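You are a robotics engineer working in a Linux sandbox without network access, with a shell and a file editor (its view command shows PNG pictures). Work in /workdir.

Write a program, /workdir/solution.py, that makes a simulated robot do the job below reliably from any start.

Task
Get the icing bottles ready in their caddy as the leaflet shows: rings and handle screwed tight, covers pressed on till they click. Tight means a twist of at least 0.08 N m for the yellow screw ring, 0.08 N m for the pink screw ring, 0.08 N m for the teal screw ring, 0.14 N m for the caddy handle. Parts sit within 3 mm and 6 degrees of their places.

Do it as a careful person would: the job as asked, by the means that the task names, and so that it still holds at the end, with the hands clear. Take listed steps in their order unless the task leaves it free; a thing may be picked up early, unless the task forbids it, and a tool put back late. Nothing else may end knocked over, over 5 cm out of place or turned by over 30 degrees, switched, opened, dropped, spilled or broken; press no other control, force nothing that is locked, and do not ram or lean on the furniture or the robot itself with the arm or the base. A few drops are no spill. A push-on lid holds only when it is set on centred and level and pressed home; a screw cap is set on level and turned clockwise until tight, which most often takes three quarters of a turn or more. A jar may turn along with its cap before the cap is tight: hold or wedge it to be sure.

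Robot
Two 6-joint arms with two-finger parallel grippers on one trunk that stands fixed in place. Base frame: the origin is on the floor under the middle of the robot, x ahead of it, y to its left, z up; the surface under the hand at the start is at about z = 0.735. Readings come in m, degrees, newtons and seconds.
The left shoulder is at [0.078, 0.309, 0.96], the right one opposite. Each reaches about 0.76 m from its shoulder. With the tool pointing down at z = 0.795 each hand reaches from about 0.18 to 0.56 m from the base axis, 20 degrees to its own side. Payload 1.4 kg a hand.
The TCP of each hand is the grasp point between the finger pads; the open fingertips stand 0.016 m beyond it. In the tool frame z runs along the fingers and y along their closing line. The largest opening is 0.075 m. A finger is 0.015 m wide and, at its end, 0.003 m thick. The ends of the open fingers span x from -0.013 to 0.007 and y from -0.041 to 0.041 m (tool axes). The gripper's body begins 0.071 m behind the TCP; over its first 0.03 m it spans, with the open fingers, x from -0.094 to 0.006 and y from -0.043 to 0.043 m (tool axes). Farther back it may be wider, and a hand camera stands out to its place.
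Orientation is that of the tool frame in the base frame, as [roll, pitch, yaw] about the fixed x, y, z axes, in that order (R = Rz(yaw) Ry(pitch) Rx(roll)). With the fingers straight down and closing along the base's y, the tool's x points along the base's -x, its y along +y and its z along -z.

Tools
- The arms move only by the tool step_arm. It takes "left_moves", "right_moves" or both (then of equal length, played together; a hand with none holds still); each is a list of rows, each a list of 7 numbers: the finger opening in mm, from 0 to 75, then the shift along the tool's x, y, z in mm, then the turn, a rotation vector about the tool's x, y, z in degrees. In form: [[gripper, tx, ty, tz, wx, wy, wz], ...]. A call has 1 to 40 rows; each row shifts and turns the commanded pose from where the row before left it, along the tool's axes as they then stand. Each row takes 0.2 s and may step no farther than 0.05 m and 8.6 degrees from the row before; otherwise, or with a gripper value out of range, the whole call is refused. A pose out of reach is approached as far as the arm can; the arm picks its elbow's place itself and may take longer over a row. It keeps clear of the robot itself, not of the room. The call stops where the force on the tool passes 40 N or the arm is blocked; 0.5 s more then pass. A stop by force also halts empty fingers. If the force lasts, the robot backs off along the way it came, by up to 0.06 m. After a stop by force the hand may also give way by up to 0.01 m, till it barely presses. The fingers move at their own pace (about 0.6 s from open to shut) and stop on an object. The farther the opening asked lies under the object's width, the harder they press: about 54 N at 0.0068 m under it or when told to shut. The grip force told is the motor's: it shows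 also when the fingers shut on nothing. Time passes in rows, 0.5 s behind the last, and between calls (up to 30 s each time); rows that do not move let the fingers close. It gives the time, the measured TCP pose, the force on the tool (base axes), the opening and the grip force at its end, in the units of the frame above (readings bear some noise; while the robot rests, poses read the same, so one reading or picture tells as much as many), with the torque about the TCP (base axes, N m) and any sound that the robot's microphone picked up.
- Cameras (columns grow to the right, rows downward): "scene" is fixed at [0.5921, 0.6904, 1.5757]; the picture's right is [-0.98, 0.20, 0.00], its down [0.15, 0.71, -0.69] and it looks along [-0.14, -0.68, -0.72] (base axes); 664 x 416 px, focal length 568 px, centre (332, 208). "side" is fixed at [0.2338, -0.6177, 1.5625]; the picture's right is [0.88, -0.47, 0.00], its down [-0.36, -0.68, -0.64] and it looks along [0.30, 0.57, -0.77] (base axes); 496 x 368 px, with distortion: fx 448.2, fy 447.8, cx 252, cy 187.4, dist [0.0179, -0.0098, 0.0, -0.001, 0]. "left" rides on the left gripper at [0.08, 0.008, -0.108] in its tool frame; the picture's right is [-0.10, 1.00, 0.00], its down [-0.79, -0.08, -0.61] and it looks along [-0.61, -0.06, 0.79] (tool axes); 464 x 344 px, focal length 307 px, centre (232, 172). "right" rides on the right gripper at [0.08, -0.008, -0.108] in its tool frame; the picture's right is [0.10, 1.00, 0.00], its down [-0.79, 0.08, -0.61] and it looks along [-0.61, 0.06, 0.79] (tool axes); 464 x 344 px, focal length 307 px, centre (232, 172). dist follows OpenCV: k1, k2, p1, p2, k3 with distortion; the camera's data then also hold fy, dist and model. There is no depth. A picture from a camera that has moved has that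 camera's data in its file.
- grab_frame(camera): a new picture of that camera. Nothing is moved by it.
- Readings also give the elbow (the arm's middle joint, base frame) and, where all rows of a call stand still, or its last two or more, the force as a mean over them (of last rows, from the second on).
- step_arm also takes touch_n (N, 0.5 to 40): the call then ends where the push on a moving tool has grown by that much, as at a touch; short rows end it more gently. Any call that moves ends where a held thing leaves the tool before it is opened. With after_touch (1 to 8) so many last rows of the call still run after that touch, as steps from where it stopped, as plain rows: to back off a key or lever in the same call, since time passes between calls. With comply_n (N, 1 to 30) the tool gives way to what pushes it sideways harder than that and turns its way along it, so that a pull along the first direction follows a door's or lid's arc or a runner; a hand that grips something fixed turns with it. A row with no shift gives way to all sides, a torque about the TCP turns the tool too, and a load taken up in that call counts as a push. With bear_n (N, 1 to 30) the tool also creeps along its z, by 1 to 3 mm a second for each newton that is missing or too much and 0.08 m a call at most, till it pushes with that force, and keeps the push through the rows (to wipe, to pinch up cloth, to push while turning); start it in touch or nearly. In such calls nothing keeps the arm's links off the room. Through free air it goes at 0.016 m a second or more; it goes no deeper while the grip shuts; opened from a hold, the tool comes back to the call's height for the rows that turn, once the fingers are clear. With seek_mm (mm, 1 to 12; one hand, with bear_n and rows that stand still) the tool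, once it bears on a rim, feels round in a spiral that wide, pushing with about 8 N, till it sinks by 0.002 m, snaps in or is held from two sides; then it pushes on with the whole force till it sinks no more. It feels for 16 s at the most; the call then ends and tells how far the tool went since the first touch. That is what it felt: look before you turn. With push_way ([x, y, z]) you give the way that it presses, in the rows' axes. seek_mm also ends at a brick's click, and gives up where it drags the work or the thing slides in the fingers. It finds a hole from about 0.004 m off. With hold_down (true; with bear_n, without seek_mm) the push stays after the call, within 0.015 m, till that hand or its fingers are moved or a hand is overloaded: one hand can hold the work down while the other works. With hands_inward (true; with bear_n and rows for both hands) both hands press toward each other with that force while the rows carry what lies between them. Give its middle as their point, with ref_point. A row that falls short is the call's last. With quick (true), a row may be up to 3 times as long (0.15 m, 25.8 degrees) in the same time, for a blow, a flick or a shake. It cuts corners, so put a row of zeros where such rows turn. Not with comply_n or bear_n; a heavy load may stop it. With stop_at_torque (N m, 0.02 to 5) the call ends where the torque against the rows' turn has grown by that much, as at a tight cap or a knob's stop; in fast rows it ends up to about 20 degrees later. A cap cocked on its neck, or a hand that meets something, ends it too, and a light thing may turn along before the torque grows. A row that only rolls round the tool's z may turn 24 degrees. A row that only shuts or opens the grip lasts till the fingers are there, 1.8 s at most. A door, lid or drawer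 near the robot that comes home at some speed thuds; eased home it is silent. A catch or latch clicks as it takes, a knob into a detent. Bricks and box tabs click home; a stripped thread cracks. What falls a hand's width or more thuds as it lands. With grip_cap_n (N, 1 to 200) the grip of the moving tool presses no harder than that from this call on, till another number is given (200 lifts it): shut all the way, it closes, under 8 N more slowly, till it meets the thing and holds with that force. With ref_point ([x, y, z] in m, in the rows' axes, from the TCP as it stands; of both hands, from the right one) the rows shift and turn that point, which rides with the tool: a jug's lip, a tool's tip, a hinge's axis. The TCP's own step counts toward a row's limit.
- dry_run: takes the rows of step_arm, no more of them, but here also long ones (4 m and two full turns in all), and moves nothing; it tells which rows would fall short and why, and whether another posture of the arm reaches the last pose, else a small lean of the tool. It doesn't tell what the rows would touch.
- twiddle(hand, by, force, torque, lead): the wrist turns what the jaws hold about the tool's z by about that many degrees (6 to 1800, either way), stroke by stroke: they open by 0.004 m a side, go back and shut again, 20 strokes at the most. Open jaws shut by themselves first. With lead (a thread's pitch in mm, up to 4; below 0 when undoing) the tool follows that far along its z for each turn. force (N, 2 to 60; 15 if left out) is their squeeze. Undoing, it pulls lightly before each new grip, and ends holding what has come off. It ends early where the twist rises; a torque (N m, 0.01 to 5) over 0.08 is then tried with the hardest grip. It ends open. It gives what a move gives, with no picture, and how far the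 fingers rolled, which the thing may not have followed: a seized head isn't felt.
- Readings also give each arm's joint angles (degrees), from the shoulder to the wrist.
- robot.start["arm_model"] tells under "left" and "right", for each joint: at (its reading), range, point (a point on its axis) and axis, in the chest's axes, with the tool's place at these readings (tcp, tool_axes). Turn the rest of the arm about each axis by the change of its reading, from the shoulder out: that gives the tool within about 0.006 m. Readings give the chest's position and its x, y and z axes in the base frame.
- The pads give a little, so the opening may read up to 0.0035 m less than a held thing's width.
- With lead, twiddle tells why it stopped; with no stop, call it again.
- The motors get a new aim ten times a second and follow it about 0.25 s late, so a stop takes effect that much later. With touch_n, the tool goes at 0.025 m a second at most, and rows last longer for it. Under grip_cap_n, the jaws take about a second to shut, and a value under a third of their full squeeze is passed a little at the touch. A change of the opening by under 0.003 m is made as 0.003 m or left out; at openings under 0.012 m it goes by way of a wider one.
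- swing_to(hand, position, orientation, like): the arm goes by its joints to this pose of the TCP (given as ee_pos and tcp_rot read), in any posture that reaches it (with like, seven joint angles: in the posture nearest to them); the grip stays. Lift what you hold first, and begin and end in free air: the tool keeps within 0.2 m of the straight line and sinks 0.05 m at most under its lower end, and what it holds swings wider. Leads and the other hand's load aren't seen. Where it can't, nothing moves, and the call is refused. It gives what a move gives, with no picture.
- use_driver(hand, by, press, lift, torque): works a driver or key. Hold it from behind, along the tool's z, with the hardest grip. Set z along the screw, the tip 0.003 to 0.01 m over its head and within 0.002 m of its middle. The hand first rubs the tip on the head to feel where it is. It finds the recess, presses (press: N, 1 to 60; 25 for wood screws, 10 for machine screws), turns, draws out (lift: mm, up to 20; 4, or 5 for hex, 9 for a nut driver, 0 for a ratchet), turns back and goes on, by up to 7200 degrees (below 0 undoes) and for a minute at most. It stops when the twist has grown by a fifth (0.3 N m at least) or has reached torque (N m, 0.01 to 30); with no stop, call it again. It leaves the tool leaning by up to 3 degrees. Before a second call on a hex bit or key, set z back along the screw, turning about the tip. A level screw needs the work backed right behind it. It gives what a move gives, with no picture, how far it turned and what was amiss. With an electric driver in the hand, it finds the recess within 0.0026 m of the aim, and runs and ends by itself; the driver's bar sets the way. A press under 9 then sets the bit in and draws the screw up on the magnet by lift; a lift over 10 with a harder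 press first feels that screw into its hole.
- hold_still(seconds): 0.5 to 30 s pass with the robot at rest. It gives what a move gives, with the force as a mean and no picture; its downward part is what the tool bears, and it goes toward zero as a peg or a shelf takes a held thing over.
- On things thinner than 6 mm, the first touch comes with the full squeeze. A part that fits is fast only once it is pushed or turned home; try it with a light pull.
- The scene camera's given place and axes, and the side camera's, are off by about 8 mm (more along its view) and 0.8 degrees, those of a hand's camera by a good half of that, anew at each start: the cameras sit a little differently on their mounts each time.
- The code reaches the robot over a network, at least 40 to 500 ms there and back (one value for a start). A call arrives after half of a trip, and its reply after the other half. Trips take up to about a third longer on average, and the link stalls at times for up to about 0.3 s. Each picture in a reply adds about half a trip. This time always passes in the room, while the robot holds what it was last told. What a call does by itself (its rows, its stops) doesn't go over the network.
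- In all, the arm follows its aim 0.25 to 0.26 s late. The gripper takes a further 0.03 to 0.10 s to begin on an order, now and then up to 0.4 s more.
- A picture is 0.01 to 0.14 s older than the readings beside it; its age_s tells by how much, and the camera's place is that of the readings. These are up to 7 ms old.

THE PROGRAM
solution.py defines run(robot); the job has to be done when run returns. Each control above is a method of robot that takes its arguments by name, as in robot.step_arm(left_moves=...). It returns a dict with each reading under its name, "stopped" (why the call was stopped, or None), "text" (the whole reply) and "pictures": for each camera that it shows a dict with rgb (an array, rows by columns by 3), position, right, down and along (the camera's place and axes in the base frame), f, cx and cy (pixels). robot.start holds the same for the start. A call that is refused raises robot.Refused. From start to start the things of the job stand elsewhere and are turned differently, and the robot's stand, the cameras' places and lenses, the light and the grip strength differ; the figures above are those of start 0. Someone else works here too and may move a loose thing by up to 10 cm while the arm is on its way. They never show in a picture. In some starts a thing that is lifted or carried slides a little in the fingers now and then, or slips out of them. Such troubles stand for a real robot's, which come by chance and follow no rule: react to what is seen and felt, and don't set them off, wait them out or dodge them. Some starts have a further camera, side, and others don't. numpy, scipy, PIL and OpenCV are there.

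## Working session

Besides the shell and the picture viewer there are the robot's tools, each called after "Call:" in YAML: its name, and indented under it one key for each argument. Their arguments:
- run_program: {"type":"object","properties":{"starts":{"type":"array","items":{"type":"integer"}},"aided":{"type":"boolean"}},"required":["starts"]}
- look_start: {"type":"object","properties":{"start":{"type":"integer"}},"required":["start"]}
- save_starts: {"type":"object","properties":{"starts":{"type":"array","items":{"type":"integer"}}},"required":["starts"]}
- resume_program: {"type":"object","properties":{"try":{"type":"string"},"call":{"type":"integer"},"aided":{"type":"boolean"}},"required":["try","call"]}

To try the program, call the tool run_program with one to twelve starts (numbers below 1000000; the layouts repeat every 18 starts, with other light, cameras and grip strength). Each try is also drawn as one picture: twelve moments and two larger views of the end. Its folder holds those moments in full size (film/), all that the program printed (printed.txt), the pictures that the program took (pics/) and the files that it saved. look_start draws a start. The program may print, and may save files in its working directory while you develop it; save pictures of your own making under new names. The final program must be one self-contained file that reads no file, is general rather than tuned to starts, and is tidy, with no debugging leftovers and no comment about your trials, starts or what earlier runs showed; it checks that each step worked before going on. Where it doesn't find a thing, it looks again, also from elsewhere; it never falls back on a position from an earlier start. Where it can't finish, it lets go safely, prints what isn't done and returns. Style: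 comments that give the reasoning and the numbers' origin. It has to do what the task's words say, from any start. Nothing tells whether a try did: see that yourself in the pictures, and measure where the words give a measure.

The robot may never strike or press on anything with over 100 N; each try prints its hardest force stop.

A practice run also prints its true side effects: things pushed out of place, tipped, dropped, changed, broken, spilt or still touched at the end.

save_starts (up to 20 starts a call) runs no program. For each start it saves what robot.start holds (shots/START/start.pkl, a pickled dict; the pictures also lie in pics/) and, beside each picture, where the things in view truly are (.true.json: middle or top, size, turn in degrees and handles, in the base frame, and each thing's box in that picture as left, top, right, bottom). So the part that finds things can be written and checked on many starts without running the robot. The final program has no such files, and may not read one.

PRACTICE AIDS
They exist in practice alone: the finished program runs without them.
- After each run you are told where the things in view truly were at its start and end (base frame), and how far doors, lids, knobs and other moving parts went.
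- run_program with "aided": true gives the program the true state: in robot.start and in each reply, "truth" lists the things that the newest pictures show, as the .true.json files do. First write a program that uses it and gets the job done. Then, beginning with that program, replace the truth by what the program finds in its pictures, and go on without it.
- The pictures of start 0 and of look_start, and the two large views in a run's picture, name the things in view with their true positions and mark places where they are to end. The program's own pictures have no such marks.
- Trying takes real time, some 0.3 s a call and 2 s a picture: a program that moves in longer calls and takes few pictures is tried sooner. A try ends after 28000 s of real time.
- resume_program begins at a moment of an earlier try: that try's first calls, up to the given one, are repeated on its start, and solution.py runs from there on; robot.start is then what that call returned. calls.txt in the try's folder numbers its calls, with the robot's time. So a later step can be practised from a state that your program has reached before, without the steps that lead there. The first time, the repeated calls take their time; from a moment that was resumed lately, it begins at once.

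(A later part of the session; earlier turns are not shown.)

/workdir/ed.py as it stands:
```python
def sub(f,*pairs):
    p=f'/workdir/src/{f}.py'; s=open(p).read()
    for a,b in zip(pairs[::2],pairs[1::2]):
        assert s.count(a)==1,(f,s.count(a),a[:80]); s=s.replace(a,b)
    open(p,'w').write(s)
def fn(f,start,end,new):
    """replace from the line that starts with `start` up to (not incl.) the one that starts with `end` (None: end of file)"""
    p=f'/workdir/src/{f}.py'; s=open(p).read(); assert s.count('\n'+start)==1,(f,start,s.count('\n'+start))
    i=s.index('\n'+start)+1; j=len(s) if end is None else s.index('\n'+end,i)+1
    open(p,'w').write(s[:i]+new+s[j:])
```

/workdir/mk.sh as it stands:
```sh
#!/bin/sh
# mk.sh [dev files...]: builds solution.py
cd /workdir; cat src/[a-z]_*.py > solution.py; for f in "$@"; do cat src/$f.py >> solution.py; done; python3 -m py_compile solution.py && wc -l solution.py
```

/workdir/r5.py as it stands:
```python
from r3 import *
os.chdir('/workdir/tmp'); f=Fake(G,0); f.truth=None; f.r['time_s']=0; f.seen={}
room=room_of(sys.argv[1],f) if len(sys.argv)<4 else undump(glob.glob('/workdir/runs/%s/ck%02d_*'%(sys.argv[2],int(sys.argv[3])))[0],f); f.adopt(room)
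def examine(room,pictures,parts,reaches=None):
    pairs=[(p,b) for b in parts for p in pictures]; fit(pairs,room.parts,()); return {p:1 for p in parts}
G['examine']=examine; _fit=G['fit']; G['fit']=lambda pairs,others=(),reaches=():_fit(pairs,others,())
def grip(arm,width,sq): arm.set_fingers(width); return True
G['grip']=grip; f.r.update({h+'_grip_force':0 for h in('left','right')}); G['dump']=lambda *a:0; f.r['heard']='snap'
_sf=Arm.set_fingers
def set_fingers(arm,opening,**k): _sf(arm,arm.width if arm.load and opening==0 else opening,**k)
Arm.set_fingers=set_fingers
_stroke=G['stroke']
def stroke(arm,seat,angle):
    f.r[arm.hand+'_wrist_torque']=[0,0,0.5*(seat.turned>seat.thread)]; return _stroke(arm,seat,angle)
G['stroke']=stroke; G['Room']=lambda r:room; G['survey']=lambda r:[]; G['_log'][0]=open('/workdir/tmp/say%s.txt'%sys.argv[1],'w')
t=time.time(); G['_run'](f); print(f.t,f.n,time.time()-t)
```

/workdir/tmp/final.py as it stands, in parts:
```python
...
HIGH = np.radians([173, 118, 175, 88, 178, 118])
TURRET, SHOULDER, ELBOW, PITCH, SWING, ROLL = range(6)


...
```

```bash
cd /workdir; cat src/b_vis.py; python3 final.py tmp/tidy.py
```

```text
# ---------------------------------------------------------------- shapes, frames and fitting them to pictures

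class Piece:
    """A bit of a part (corners in mm): a convex solid, a flat rim that faces one way, or an open line.

    look tells what lies inside its outline: "any", "dark" (darker than outside), a colour, or None if it only hides.
    """

    def __init__(self, corners, look, facing=None, line=False):
        self.corners, self.look, self.facing, self.line = np.asarray(corners, float) * MM, look, facing, line
        self.middle = self.corners.mean(0)
        self.radius = norm(self.corners - self.middle).max()
        solid = facing is None and not line
        self.planes = np.unique(ConvexHull(self.corners).equations.round(5), axis=0) if solid else None


def lathe(profile, n=32, at=(0, 0)):
    """Points on rings round an upright axis, each ring given as (radius, z)."""
    angles = np.arange(n) * 2 * math.pi / n
    return [(at[0] + r * math.cos(a), at[1] + r * math.sin(a), z) for r, z in profile for a in angles]


def octagons(profile, at=(0, 0)):
    """The corners of level squares with cut corners, each given as (half width, cut, z)."""
    return [(at[0] + sx * a, at[1] + sy * b, z) for half, cut, z in profile for sx in (-1, 1) for sy in (-1, 1)
            for a, b in ((half, half - cut), (half - cut, half))]


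def twists_of(T):
    """Motion (shift at the origin, turn) per shift along and turn about each of a pose's own axes."""
    R = T[:3, :3]
    return np.block([[R, np.cross(T[:3, 3], R.T).T], [np.zeros((3, 3)), R]])


class Frame:
    """A pose relative to a parent, and how far it may be off."""

    def __init__(self, local, parent=None, shape=(), mm=0, deg=0):
        self.local, self.parent, self.shape = local, parent, shape
        self.expect(mm, deg)

    def expect(self, mm=0, deg=0):
        """Let fits move the frame by about so much, along and about its own axes, from where it is now."""
        self.prior = self.local
        self.sigma = np.r_[np.broadcast_to(mm, 3) * MM, np.broadcast_to(deg, 3) * DEG]

    @property
    def T(self):
        return self.local if self.parent is None else self.parent.T @ self.local

    def unknowns(self):
        """What can move this frame, each with the motion (shift at the origin, turn) that its six numbers give."""
        return (self.parent.unknowns() if self.parent else []) + ([(self, twists_of(self.T))] if self.sigma.any() else [])

    def offset(self):
        return step_of(inv(self.prior) @ self.local)

    def correct(self, step):
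        self.local = self.local @ nudge(step)


@contextmanager
def held_fast(frames):
    """Keep fits from moving these frames for a while."""
    saved = [(frame, frame.sigma) for frame in frames]
    for frame, _ in saved:
        frame.sigma = np.zeros(6)
    try:
        yield
    finally:
        for frame, sigma in saved:
            frame.sigma = sigma


class Rider:
    """A frame as it rode on its parent at one moment; all riders of a frame share its relative pose."""

    def __init__(self, frame, parent):
        self.frame, self.parent, self.shape = frame, parent, frame.shape

    @property
    def T(self):
        return self.parent.T @ self.frame.local

    def unknowns(self):
        return self.parent.unknowns() + ([(self.frame, twists_of(self.T))] if self.frame.sigma.any() else [])


class TrueChain(Chain):
    """An arm as it truly stands: each joint is some degrees off its reading, by an amount that fits can find.

    Pictures of known places show the tool's position to be read rightly in one posture, with the hand pointing down
    ahead of the shoulder, whatever these amounts are. So they come with a shift of the whole arm that cancels them there.
    """

    def __init__(self, side):
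        super().__init__(side)
        self.plain, self.sigma = Chain(side), np.zeros(6)
        self.tcp = self.tcp + (0, 0, 2.7 * MM)
        self.stand = self.base @ nudge([1.3 * MM, 0, -1.6 * MM, -0.12 * DEG * side, -0.87 * DEG, 0])
        self.gauge = shift(0.393, -0.291 * side, 0.97) @ TOOL_DOWN
        self.gauge_q = self.plain.ik(self.gauge)
        self.correct(np.zeros(6))

    def offset(self):
        return self.zero

    def correct(self, step):
        self.zero = self.zero + step
        error = self.plain.fk(self.gauge_q + self.zero)[:3, 3] - self.gauge[:3, 3]
        self.base = shift(*-error) @ self.stand
        self.base_shift = -self.plain.jacobian(self.gauge_q, self.gauge[:3, 3]) * np.repeat([1, 0], 3)[:, None]

    def joint_room(self, q):
        """How far the nearest joint is from its limit, or the elbow from straight (rad); below 0 if out of reach."""
        # The wrist's pitch lags more and more over the last degrees of its range, so these don't count.
        room = np.minimum(q - LOW, HIGH - 5 * DEG * (np.arange(6) == PITCH) - q).min(-1)
        # The shift doesn't make the arm any longer, so the elbow may truly be straighter than it reads.
        turret, shoulder, elbow = np.moveaxis((q + self.zero)[..., :PITCH], -1, 0)
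        out, up = (UPPER * part(shoulder) + FORE * part(shoulder + elbow - FORE_BEND) for part in (np.sin, np.cos))
        wrist = np.stack([out * np.cos(turret), out * np.sin(turret) * self.side, up], -1) + (self.base - self.stand)[:3, 3]
        bend = np.minimum(q[..., ELBOW] - FORE_BEND - 8 * DEG, bend_for(norm(wrist)) - 5 * DEG)
        return np.nan_to_num(np.minimum(room, bend / 2), nan=-1.0)


class Posture:
    """The tool's pose at given joint angles; it can be a frame's parent."""

    def __init__(self, chain, q):
        self.chain, self.q, self.zero = chain, q, None

    @property
    def T(self):
        if self.zero is not self.chain.zero:
            self.zero, self.tool = self.chain.zero, self.chain.fk(self.q)
        return self.tool

    def unknowns(self):
        return [(self.chain, self.chain.twists(self.q) + self.chain.base_shift)] if self.chain.sigma.any() else []


# Colours are told by a = ln(red/green), b = ln(green/blue), by how red a wood is (a - 0.71 b) and by ln(brightness), once
# the picture is balanced so that the table reads TABLE_COLOUR. The ranges enclose pixels sampled from each material.
TABLE_COLOUR = np.array([200.0, 165.0, 115.0])
ANY = (-9, 9)
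COLOURS = {
    "table": ((0.06, 0.3), (0.235, 0.5), (-0.15, -0.005), (4.6, 9)),
    "glare": ((0, 0.3), (0.1, 0.5), (-9, 0.02), (5.25, 9)),
    "brown": ((0.15, 0.45), (0.16, 0.5), (0, 0.2), (3.4, 5.35)),
    "yellow": ((-0.05, 0.32), (0.6, 9), ANY, (4, 9)),
    "pink": ((0.28, 9), (-0.2, 0.19), (0.2, 9), (4.3, 9)),
    "teal": ((-9, -0.25), (-0.02, 0.4), ANY, (3.6, 9)),
    "blue": ((-9, -0.12), (-0.6, -0.06), ANY, (3.4, 9)),
    "white": ((-0.08, 0.11), (-0.08, 0.19), ANY, (4.75, 9)),
    "grey": ((-0.1, 0.2), (-0.12, 0.255), ANY, (4.1, 9)),
}


def ramp(value, low, high):
    """0 up to low, 1 from high on, rising evenly between."""
    return np.clip((value - low) / (high - low), 0, 1)


def tones(rgb):
    """The four measures of COLOURS. The 8 that is added keeps the grain of dark pixels from counting as a hue."""
    red, green, blue = np.moveaxis(np.log(rgb + 8), -1, 0)
    return red - green, green - blue, red - 1.71 * green + 0.71 * blue, np.maximum(np.maximum(red, green), blue)


def likeness(tone, look):
    """0 to 1: how well tones lie within a colour's ranges, whose borders are blurred by about the pixels' noise."""
    like = 1.0
    for value, (low, high), soft in zip(tone, COLOURS[look], (0.03, 0.03, 0.02, 0.12)):
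        like = like * ramp(np.minimum(value - low, high - value), -soft, soft)
    return like


def white_balance(pictures):
    """The gains that give the table, the commonest bright orange in the pictures, its known hue."""
    rgb = np.vstack([pic.rgb[::4, ::4].reshape(-1, 3) for pic in pictures]).astype(np.float32)
    a, b, _, bright = tones(rgb)
    wood = (np.abs(a - 0.18) < 0.13) & (np.abs(b - 0.35) < 0.14) & (bright > 5.05) & (rgb.max(1) < 250)
    gain = TABLE_COLOUR / np.median(rgb[wood], 0) if wood.sum() > 500 else np.ones(3)
    return gain / gain.mean()


class Picture:
    """A picture and the frame of the camera that took it. hiders are the bodies that ride before that camera."""

    def __init__(self, data, frame, hiders=(), gain=(1, 1, 1)):
        self.frame, self.hiders, self.gain, self.maps = frame, list(hiders), np.float32(gain), {}
        self.f = data["f"]
        self.centre = np.array([data["cx"], data["cy"]]) - 0.5
        self.rgb = cv2.GaussianBlur(np.asarray(data["rgb"], np.uint8), (0, 0), 0.6)
        self.size = np.array(self.rgb.shape[1::-1])

    def map(self, look):
        """For each pixel, 0 to 255: how much it is of a colour, an "edge", or a dark "spot"."""
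        if look not in self.maps:
            rgb = self.rgb * self.gain
            shade = np.log(rgb.mean(2) + 25)
            if look == "edge":
                like = ramp(np.hypot(*np.gradient(cv2.GaussianBlur(shade, (0, 0), 1.0))), 0.015, 0.09)
            elif look == "spot":
                like = ramp(cv2.morphologyEx(shade, cv2.MORPH_BLACKHAT, np.ones((11, 11))), 0.12, 0.36)
            else:
                like = likeness(tones(cv2.GaussianBlur(rgb, (0, 0), 0.6)), look)
            self.maps[look] = (255 * like).astype(np.uint8)
        return self.maps[look]

    @property
    def eye(self):
        return self.frame.T[:3, 3]

    def project(self, points):
        """The pixels and the depths of points."""
        Q = apply(inv(self.frame.T), points)
        return Q[..., :2] / np.maximum(Q[..., 2:], MM) * self.f + self.centre, Q[..., 2]

    def ray(self, uv):
        xy = (np.asarray(uv, float) - self.centre) / self.f
        return np.concatenate([xy, np.ones(xy.shape[:-1] + (1,))], -1) @ self.frame.T[:3, :3].T

    def on_level(self, uv, z):
        """Where the sight lines of pixels meet a level plane."""
        way = self.ray(uv)
        return self.eye + way * ((z - self.eye[Z]) / way[..., Z:])

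    def sample(self, uv):
        return pick(self.rgb, uv) * self.gain


def pick(image, uv):
    """The image's values at any array of places. OpenCV takes them in rows of limited length."""
    flat = uv.reshape(-1, 2).astype(np.float32)
    rows = np.pad(flat, ((0, -len(flat) % 256 or 256), (0, 0))).reshape(-1, 256, 2)
    values = cv2.remap(image, rows, None, cv2.INTER_LINEAR, borderMode=cv2.BORDER_REPLICATE)
    return values.reshape((-1,) + image.shape[2:])[:len(flat)].reshape(uv.shape[:-1] + image.shape[2:]).astype(np.float32)


def hidden_by(piece, eyes, points, grow):
    """Which of the sight lines from the eyes to the points (in the piece's frame) pass through the piece."""
    eyes, length = np.broadcast_to(eyes, points.shape), norm(points - eyes)
    way = (points - eyes) / length[:, None]
    along = np.clip((way * (piece.middle - eyes)).sum(1), 0, length)
    near = norm(eyes + way * along[:, None] - piece.middle) < piece.radius + grow
    hidden = np.zeros(len(points), bool)
    if near.any():
        normals = piece.planes[:, :3].T
        slope = way[near] @ normals
        cut = (grow - eyes[near] @ normals - piece.planes[:, 3]) / np.where(np.abs(slope) < 1e-9, 1e-9, slope)
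        enter = np.where(slope < 0, cut, 0).max(1).clip(0)
        leave = np.where(slope >= 0, cut, np.inf).min(1)
        hidden[near] = enter < np.minimum(leave, length[near] - MM - 3 * max(grow, 0))
    return hidden


def unhidden(eyes, points, bodies, grow):
    """Which sight lines pass all the bodies with some room to spare."""
    eyes, clear = np.broadcast_to(eyes, points.shape), np.ones(len(points), bool)
    for body in bodies:
        into = inv(body.T)
        for piece in body.shape:
            if piece.planes is not None and clear.any():
                clear[clear] = ~hidden_by(piece, apply(into, eyes[clear]), apply(into, points[clear]), grow)
    return clear


def in_sight(pic, points, others):
    """Which points lie in the picture with none of the other bodies before them."""
    uv, depth = pic.project(points)
    keep = (depth > 0.01) & (uv > 3).all(1) & (uv < pic.size - 4).all(1)
    keep[keep] = unhidden(pic.eye, points[keep], others, 1.2 * MM)
    return keep


def outline(pic, body, others=(), spacing=2.0):
    """Visible outline points of a body in its own frame, their outward normals in the picture, their piece numbers."""
    T = body.T
    eye = apply(inv(T), pic.eye)
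    P, N, K = [np.zeros((0, 3))], [np.zeros((0, 2))], [np.zeros(0, int)]
    for k, piece in enumerate(body.shape):
        # Lines are the edges of a hand as its own camera sees them.
        if (piece.look is None or piece.line != (body in pic.hiders)
                or piece.facing is not None and unit(eye - piece.middle) @ piece.facing < 0.15):
            continue
        uv, depth = pic.project(apply(T, piece.corners))
        if depth.min() < 0.01 or (uv.max(0) < 0).any() or (uv.min(0) > pic.size).any():
            continue
        if piece.line:
            a = np.arange(len(uv) - 1)
            b = a + 1
        else:
            a = cv2.convexHull(uv.astype(np.float32), returnPoints=False).ravel()
            b = np.roll(a, -1)
        edge = uv[b] - uv[a]
        length = norm(edge) + 1e-9
        run = np.r_[0, np.cumsum(length)]
        s = np.arange(spacing / 2, run[-1], max(spacing, run[-1] / 160))
        i = np.searchsorted(run, s) - 1
        t = ((s - run[i]) / length[i])[:, None]
        t = t * depth[a[i], None] / (t * depth[a[i], None] + (1 - t) * depth[b[i], None])
        points = piece.corners[a[i]] * (1 - t) + piece.corners[b[i]] * t
        seen = np.ones(len(s), bool)
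        # A rim lies in its body's surface, so it is tested a little above that.
        probe = points if piece.facing is None else points + piece.facing * 1.5 * MM
        for own in body.shape:
            if own is not piece and own.planes is not None and not piece.line:
                seen &= ~hidden_by(own, eye, probe, -0.1 * MM)
        P.append(points[seen])
        N.append((np.column_stack([edge[i, 1], -edge[i, 0]]) / length[i, None])[seen])
        K.append(np.full(seen.sum(), k))
    P, N, K = np.vstack(P), np.vstack(N), np.concatenate(K)
    keep = in_sight(pic, apply(T, P), [other for other in list(others) + pic.hiders if other is not body])
    return P[keep], N[keep], K[keep]


def edges_near(pic, body, uv, N, K, reach):
    """Along each outline normal, in half pixels: where the picture has edges, and how much each is like the part's."""
    s = np.arange(-reach - 2.5, reach + 2.6, 0.5)
    line = uv[:, None] + N[:, None] * s[None, :, None]
    across = np.column_stack([N[:, 1], -N[:, 0]])[:, None]
    colour = sum(pic.sample(line + across * k) for k in (-1, 0, 1)) / 3
    change = (colour[:, 2:] - colour[:, :-2])[:, 4:-4]
    slope = norm(change)
    contrast = slope / (colour.mean(2)[:, 5:-5] + 40)
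    # Wood grain and noise stay under a contrast of about 0.07.
    weight = contrast ** 2 / (contrast ** 2 + 0.07 ** 2) * (0.7 + 0.5 * np.minimum(contrast, 0.6))
    looks = np.array([piece.look for piece in body.shape])[K]
    for look in set(looks):
        rows = looks == look
        if look == "dark":
            weight[rows] *= change[rows].sum(2) > 0
        elif look != "any":
            like = likeness(tones(colour[rows]), look)
            weight[rows] *= 0.1 + 0.9 * np.clip(like[:, :-10] - 0.8 * like[:, 10:], 0, 1)
    before, here, after = slope[:, :-2], slope[:, 1:-1], slope[:, 2:]
    fraction = np.clip(0.5 * (before - after) / np.minimum(before - 2 * here + after, -1e-9), -1, 1)
    return s[6:-6] + 0.5 * fraction, ((here >= before) & (here > after)) * weight[:, 1:-1]


def fit(pairs, others=(), reaches=(10, 6, 3, 2)):
    """Move all uncertain frames until each (picture, body) outline lies on the picture's edges.

    Edges are looked for within each reach (pixels) in turn. Returns for each pair how well each point is borne out, 0 to 1.
    """
    index = {}
    for pic, body in pairs:
        for unknown, _ in pic.frame.unknowns() + body.unknowns():
            index.setdefault(unknown, 6 * len(index))
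    sigma = np.concatenate([np.zeros(0)] + [unknown.sigma for unknown in index])
    support = [np.zeros(0)] * len(pairs)
    for reach in reaches:
        seen = []
        for i, (pic, body) in enumerate(pairs):
            P, N, K = outline(pic, body, others)
            support[i] = np.zeros(0)
            if len(P) >= 3:
                uv = pic.project(apply(body.T, P))[0]
                seen.append((i, P, N, uv) + edges_near(pic, body, uv, N, K, reach + 1))
        for width in np.maximum(reach * np.array([0.6, 0.4, 0.3]), 0.6):
            H, pulls = np.eye(len(sigma)), np.zeros(len(sigma))
            for i, P, N, first_uv, at, score in seen:
                pic, body = pairs[i]
                points = apply(body.T, P)
                uv, depth = pic.project(points)
                miss = at - ((uv - first_uv) * N).sum(1)[:, None]
                like = score / (1 + (miss / width) ** 2) ** 2
                best = np.arange(len(like)), like.argmax(1)
                support[i] = like[best]
                rate = np.column_stack([N, -(N * (uv - pic.centre)).sum(1) / pic.f]) * (pic.f / depth)[:, None]
                rate = rate @ pic.frame.T[:3, :3].T
                rate = np.hstack([rate, np.cross(points, rate)])
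                moves = np.zeros((6, len(sigma)))
                for sign, frame in ((1, body), (-1, pic.frame)):
                    for unknown, twists in frame.unknowns():
                        moves[:, index[unknown]:index[unknown] + 6] += sign * twists
                moves *= sigma
                # Neighbouring points share their errors, so four of them count as one.
                weight = support[i] / (4 * max(0.6, width / 2) ** 2)
                H += moves.T @ (rate.T @ (rate * weight[:, None])) @ moves
                pulls += moves.T @ (rate.T @ (weight * miss[best]))
            if index:
                off = np.concatenate([unknown.offset() for unknown in index]) / np.where(sigma > 0, sigma, np.inf)
                step = np.linalg.solve(H, pulls - off) * sigma
                for unknown, k in index.items():
                    unknown.correct(step[k:k + 6])
    return support


unused ['TURRET', '_']
undefined []
2442 lines; longest [(126, 1799), (126, 1888), (126, 2003), (126, 2022), (126, 2297), (127, 1129), (127, 1919), (128, 1112), (128, 1306), (128, 1330), (128, 1809), (128, 2237)]
```

```bash
cd /workdir; python3 - <<'E'
from ed import *
sub('a_geo','''TURRET, SHOULDER, ELBOW, PITCH, SWING, ROLL = range(6)
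''','''# Joint 0 turns the whole arm about the upright; the last three are the wrist's.
SHOULDER, ELBOW, PITCH, SWING, ROLL = range(1, 6)
''')
E
python3 final.py tmp/tidy.py; ls runs/023_start511/film
```

```text
unused ['_']
undefined []
2443 lines; longest [(126, 1800), (126, 1889), (126, 2004), (126, 2023), (126, 2298), (127, 1130), (127, 1920), (128, 1113), (128, 1307), (128, 1331), (128, 1810), (128, 2238)]
00_0s.png
01_53s.png
02_127s.png
03_249s.png
04_394s.png
05_614s.png
06_941s.png
07_1165s.png
08_1445s.png
09_1784s.png
10_2466s.png
11_2863s.png
```

View /workdir/runs/023_start511/film.png

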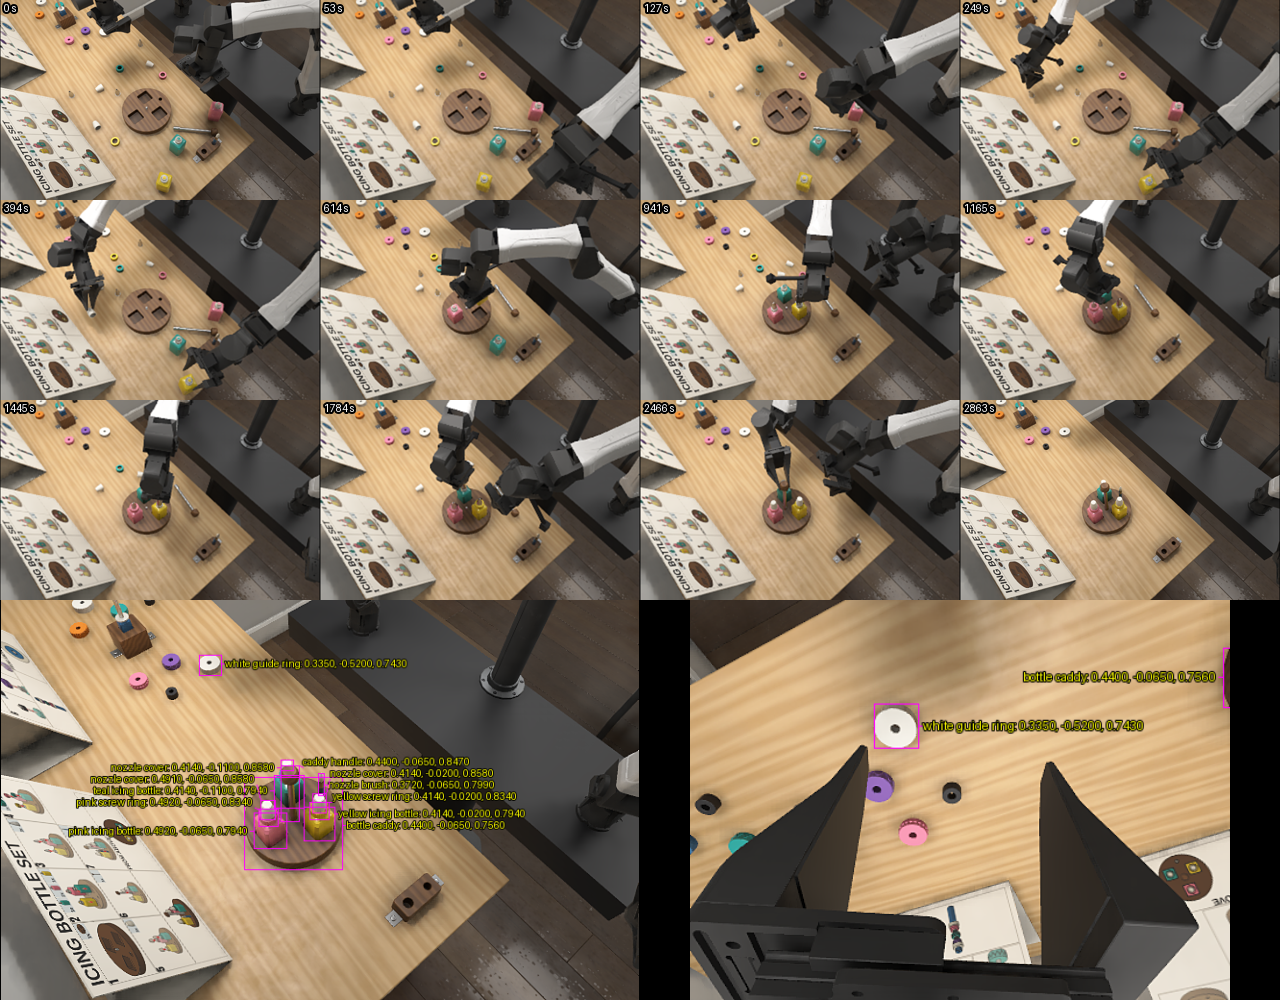

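```bash
cd /workdir; ./mk.sh spy go; timeout 400 python3 r5.py 12; cp -r src old/src_024; python3 final.py solution.py; python3 -m py_compile solution.py; grep -n -i -E "say|_tb|tstr|U6|pickle|open\(|truth|start [0-9]|trial|debug" solution.py; md5sum solution.py
```

```text
2543 solution.py
Done: every part is in its place, screwed tight or clicked on.
2037.5000000002706 697 91.34143400192261
unused ['_']
undefined []
2443 lines; longest [(126, 1800), (126, 1889), (126, 2004), (126, 2023), (126, 2298), (127, 1130), (127, 1920), (128, 1113), (128, 1307), (128, 1331), (128, 1810), (128, 2238)]
14:Lengths are in metres and angles in radians, unless a comment says otherwise.
473ba25639280c2352ff3efd380b71b4  solution.py
```

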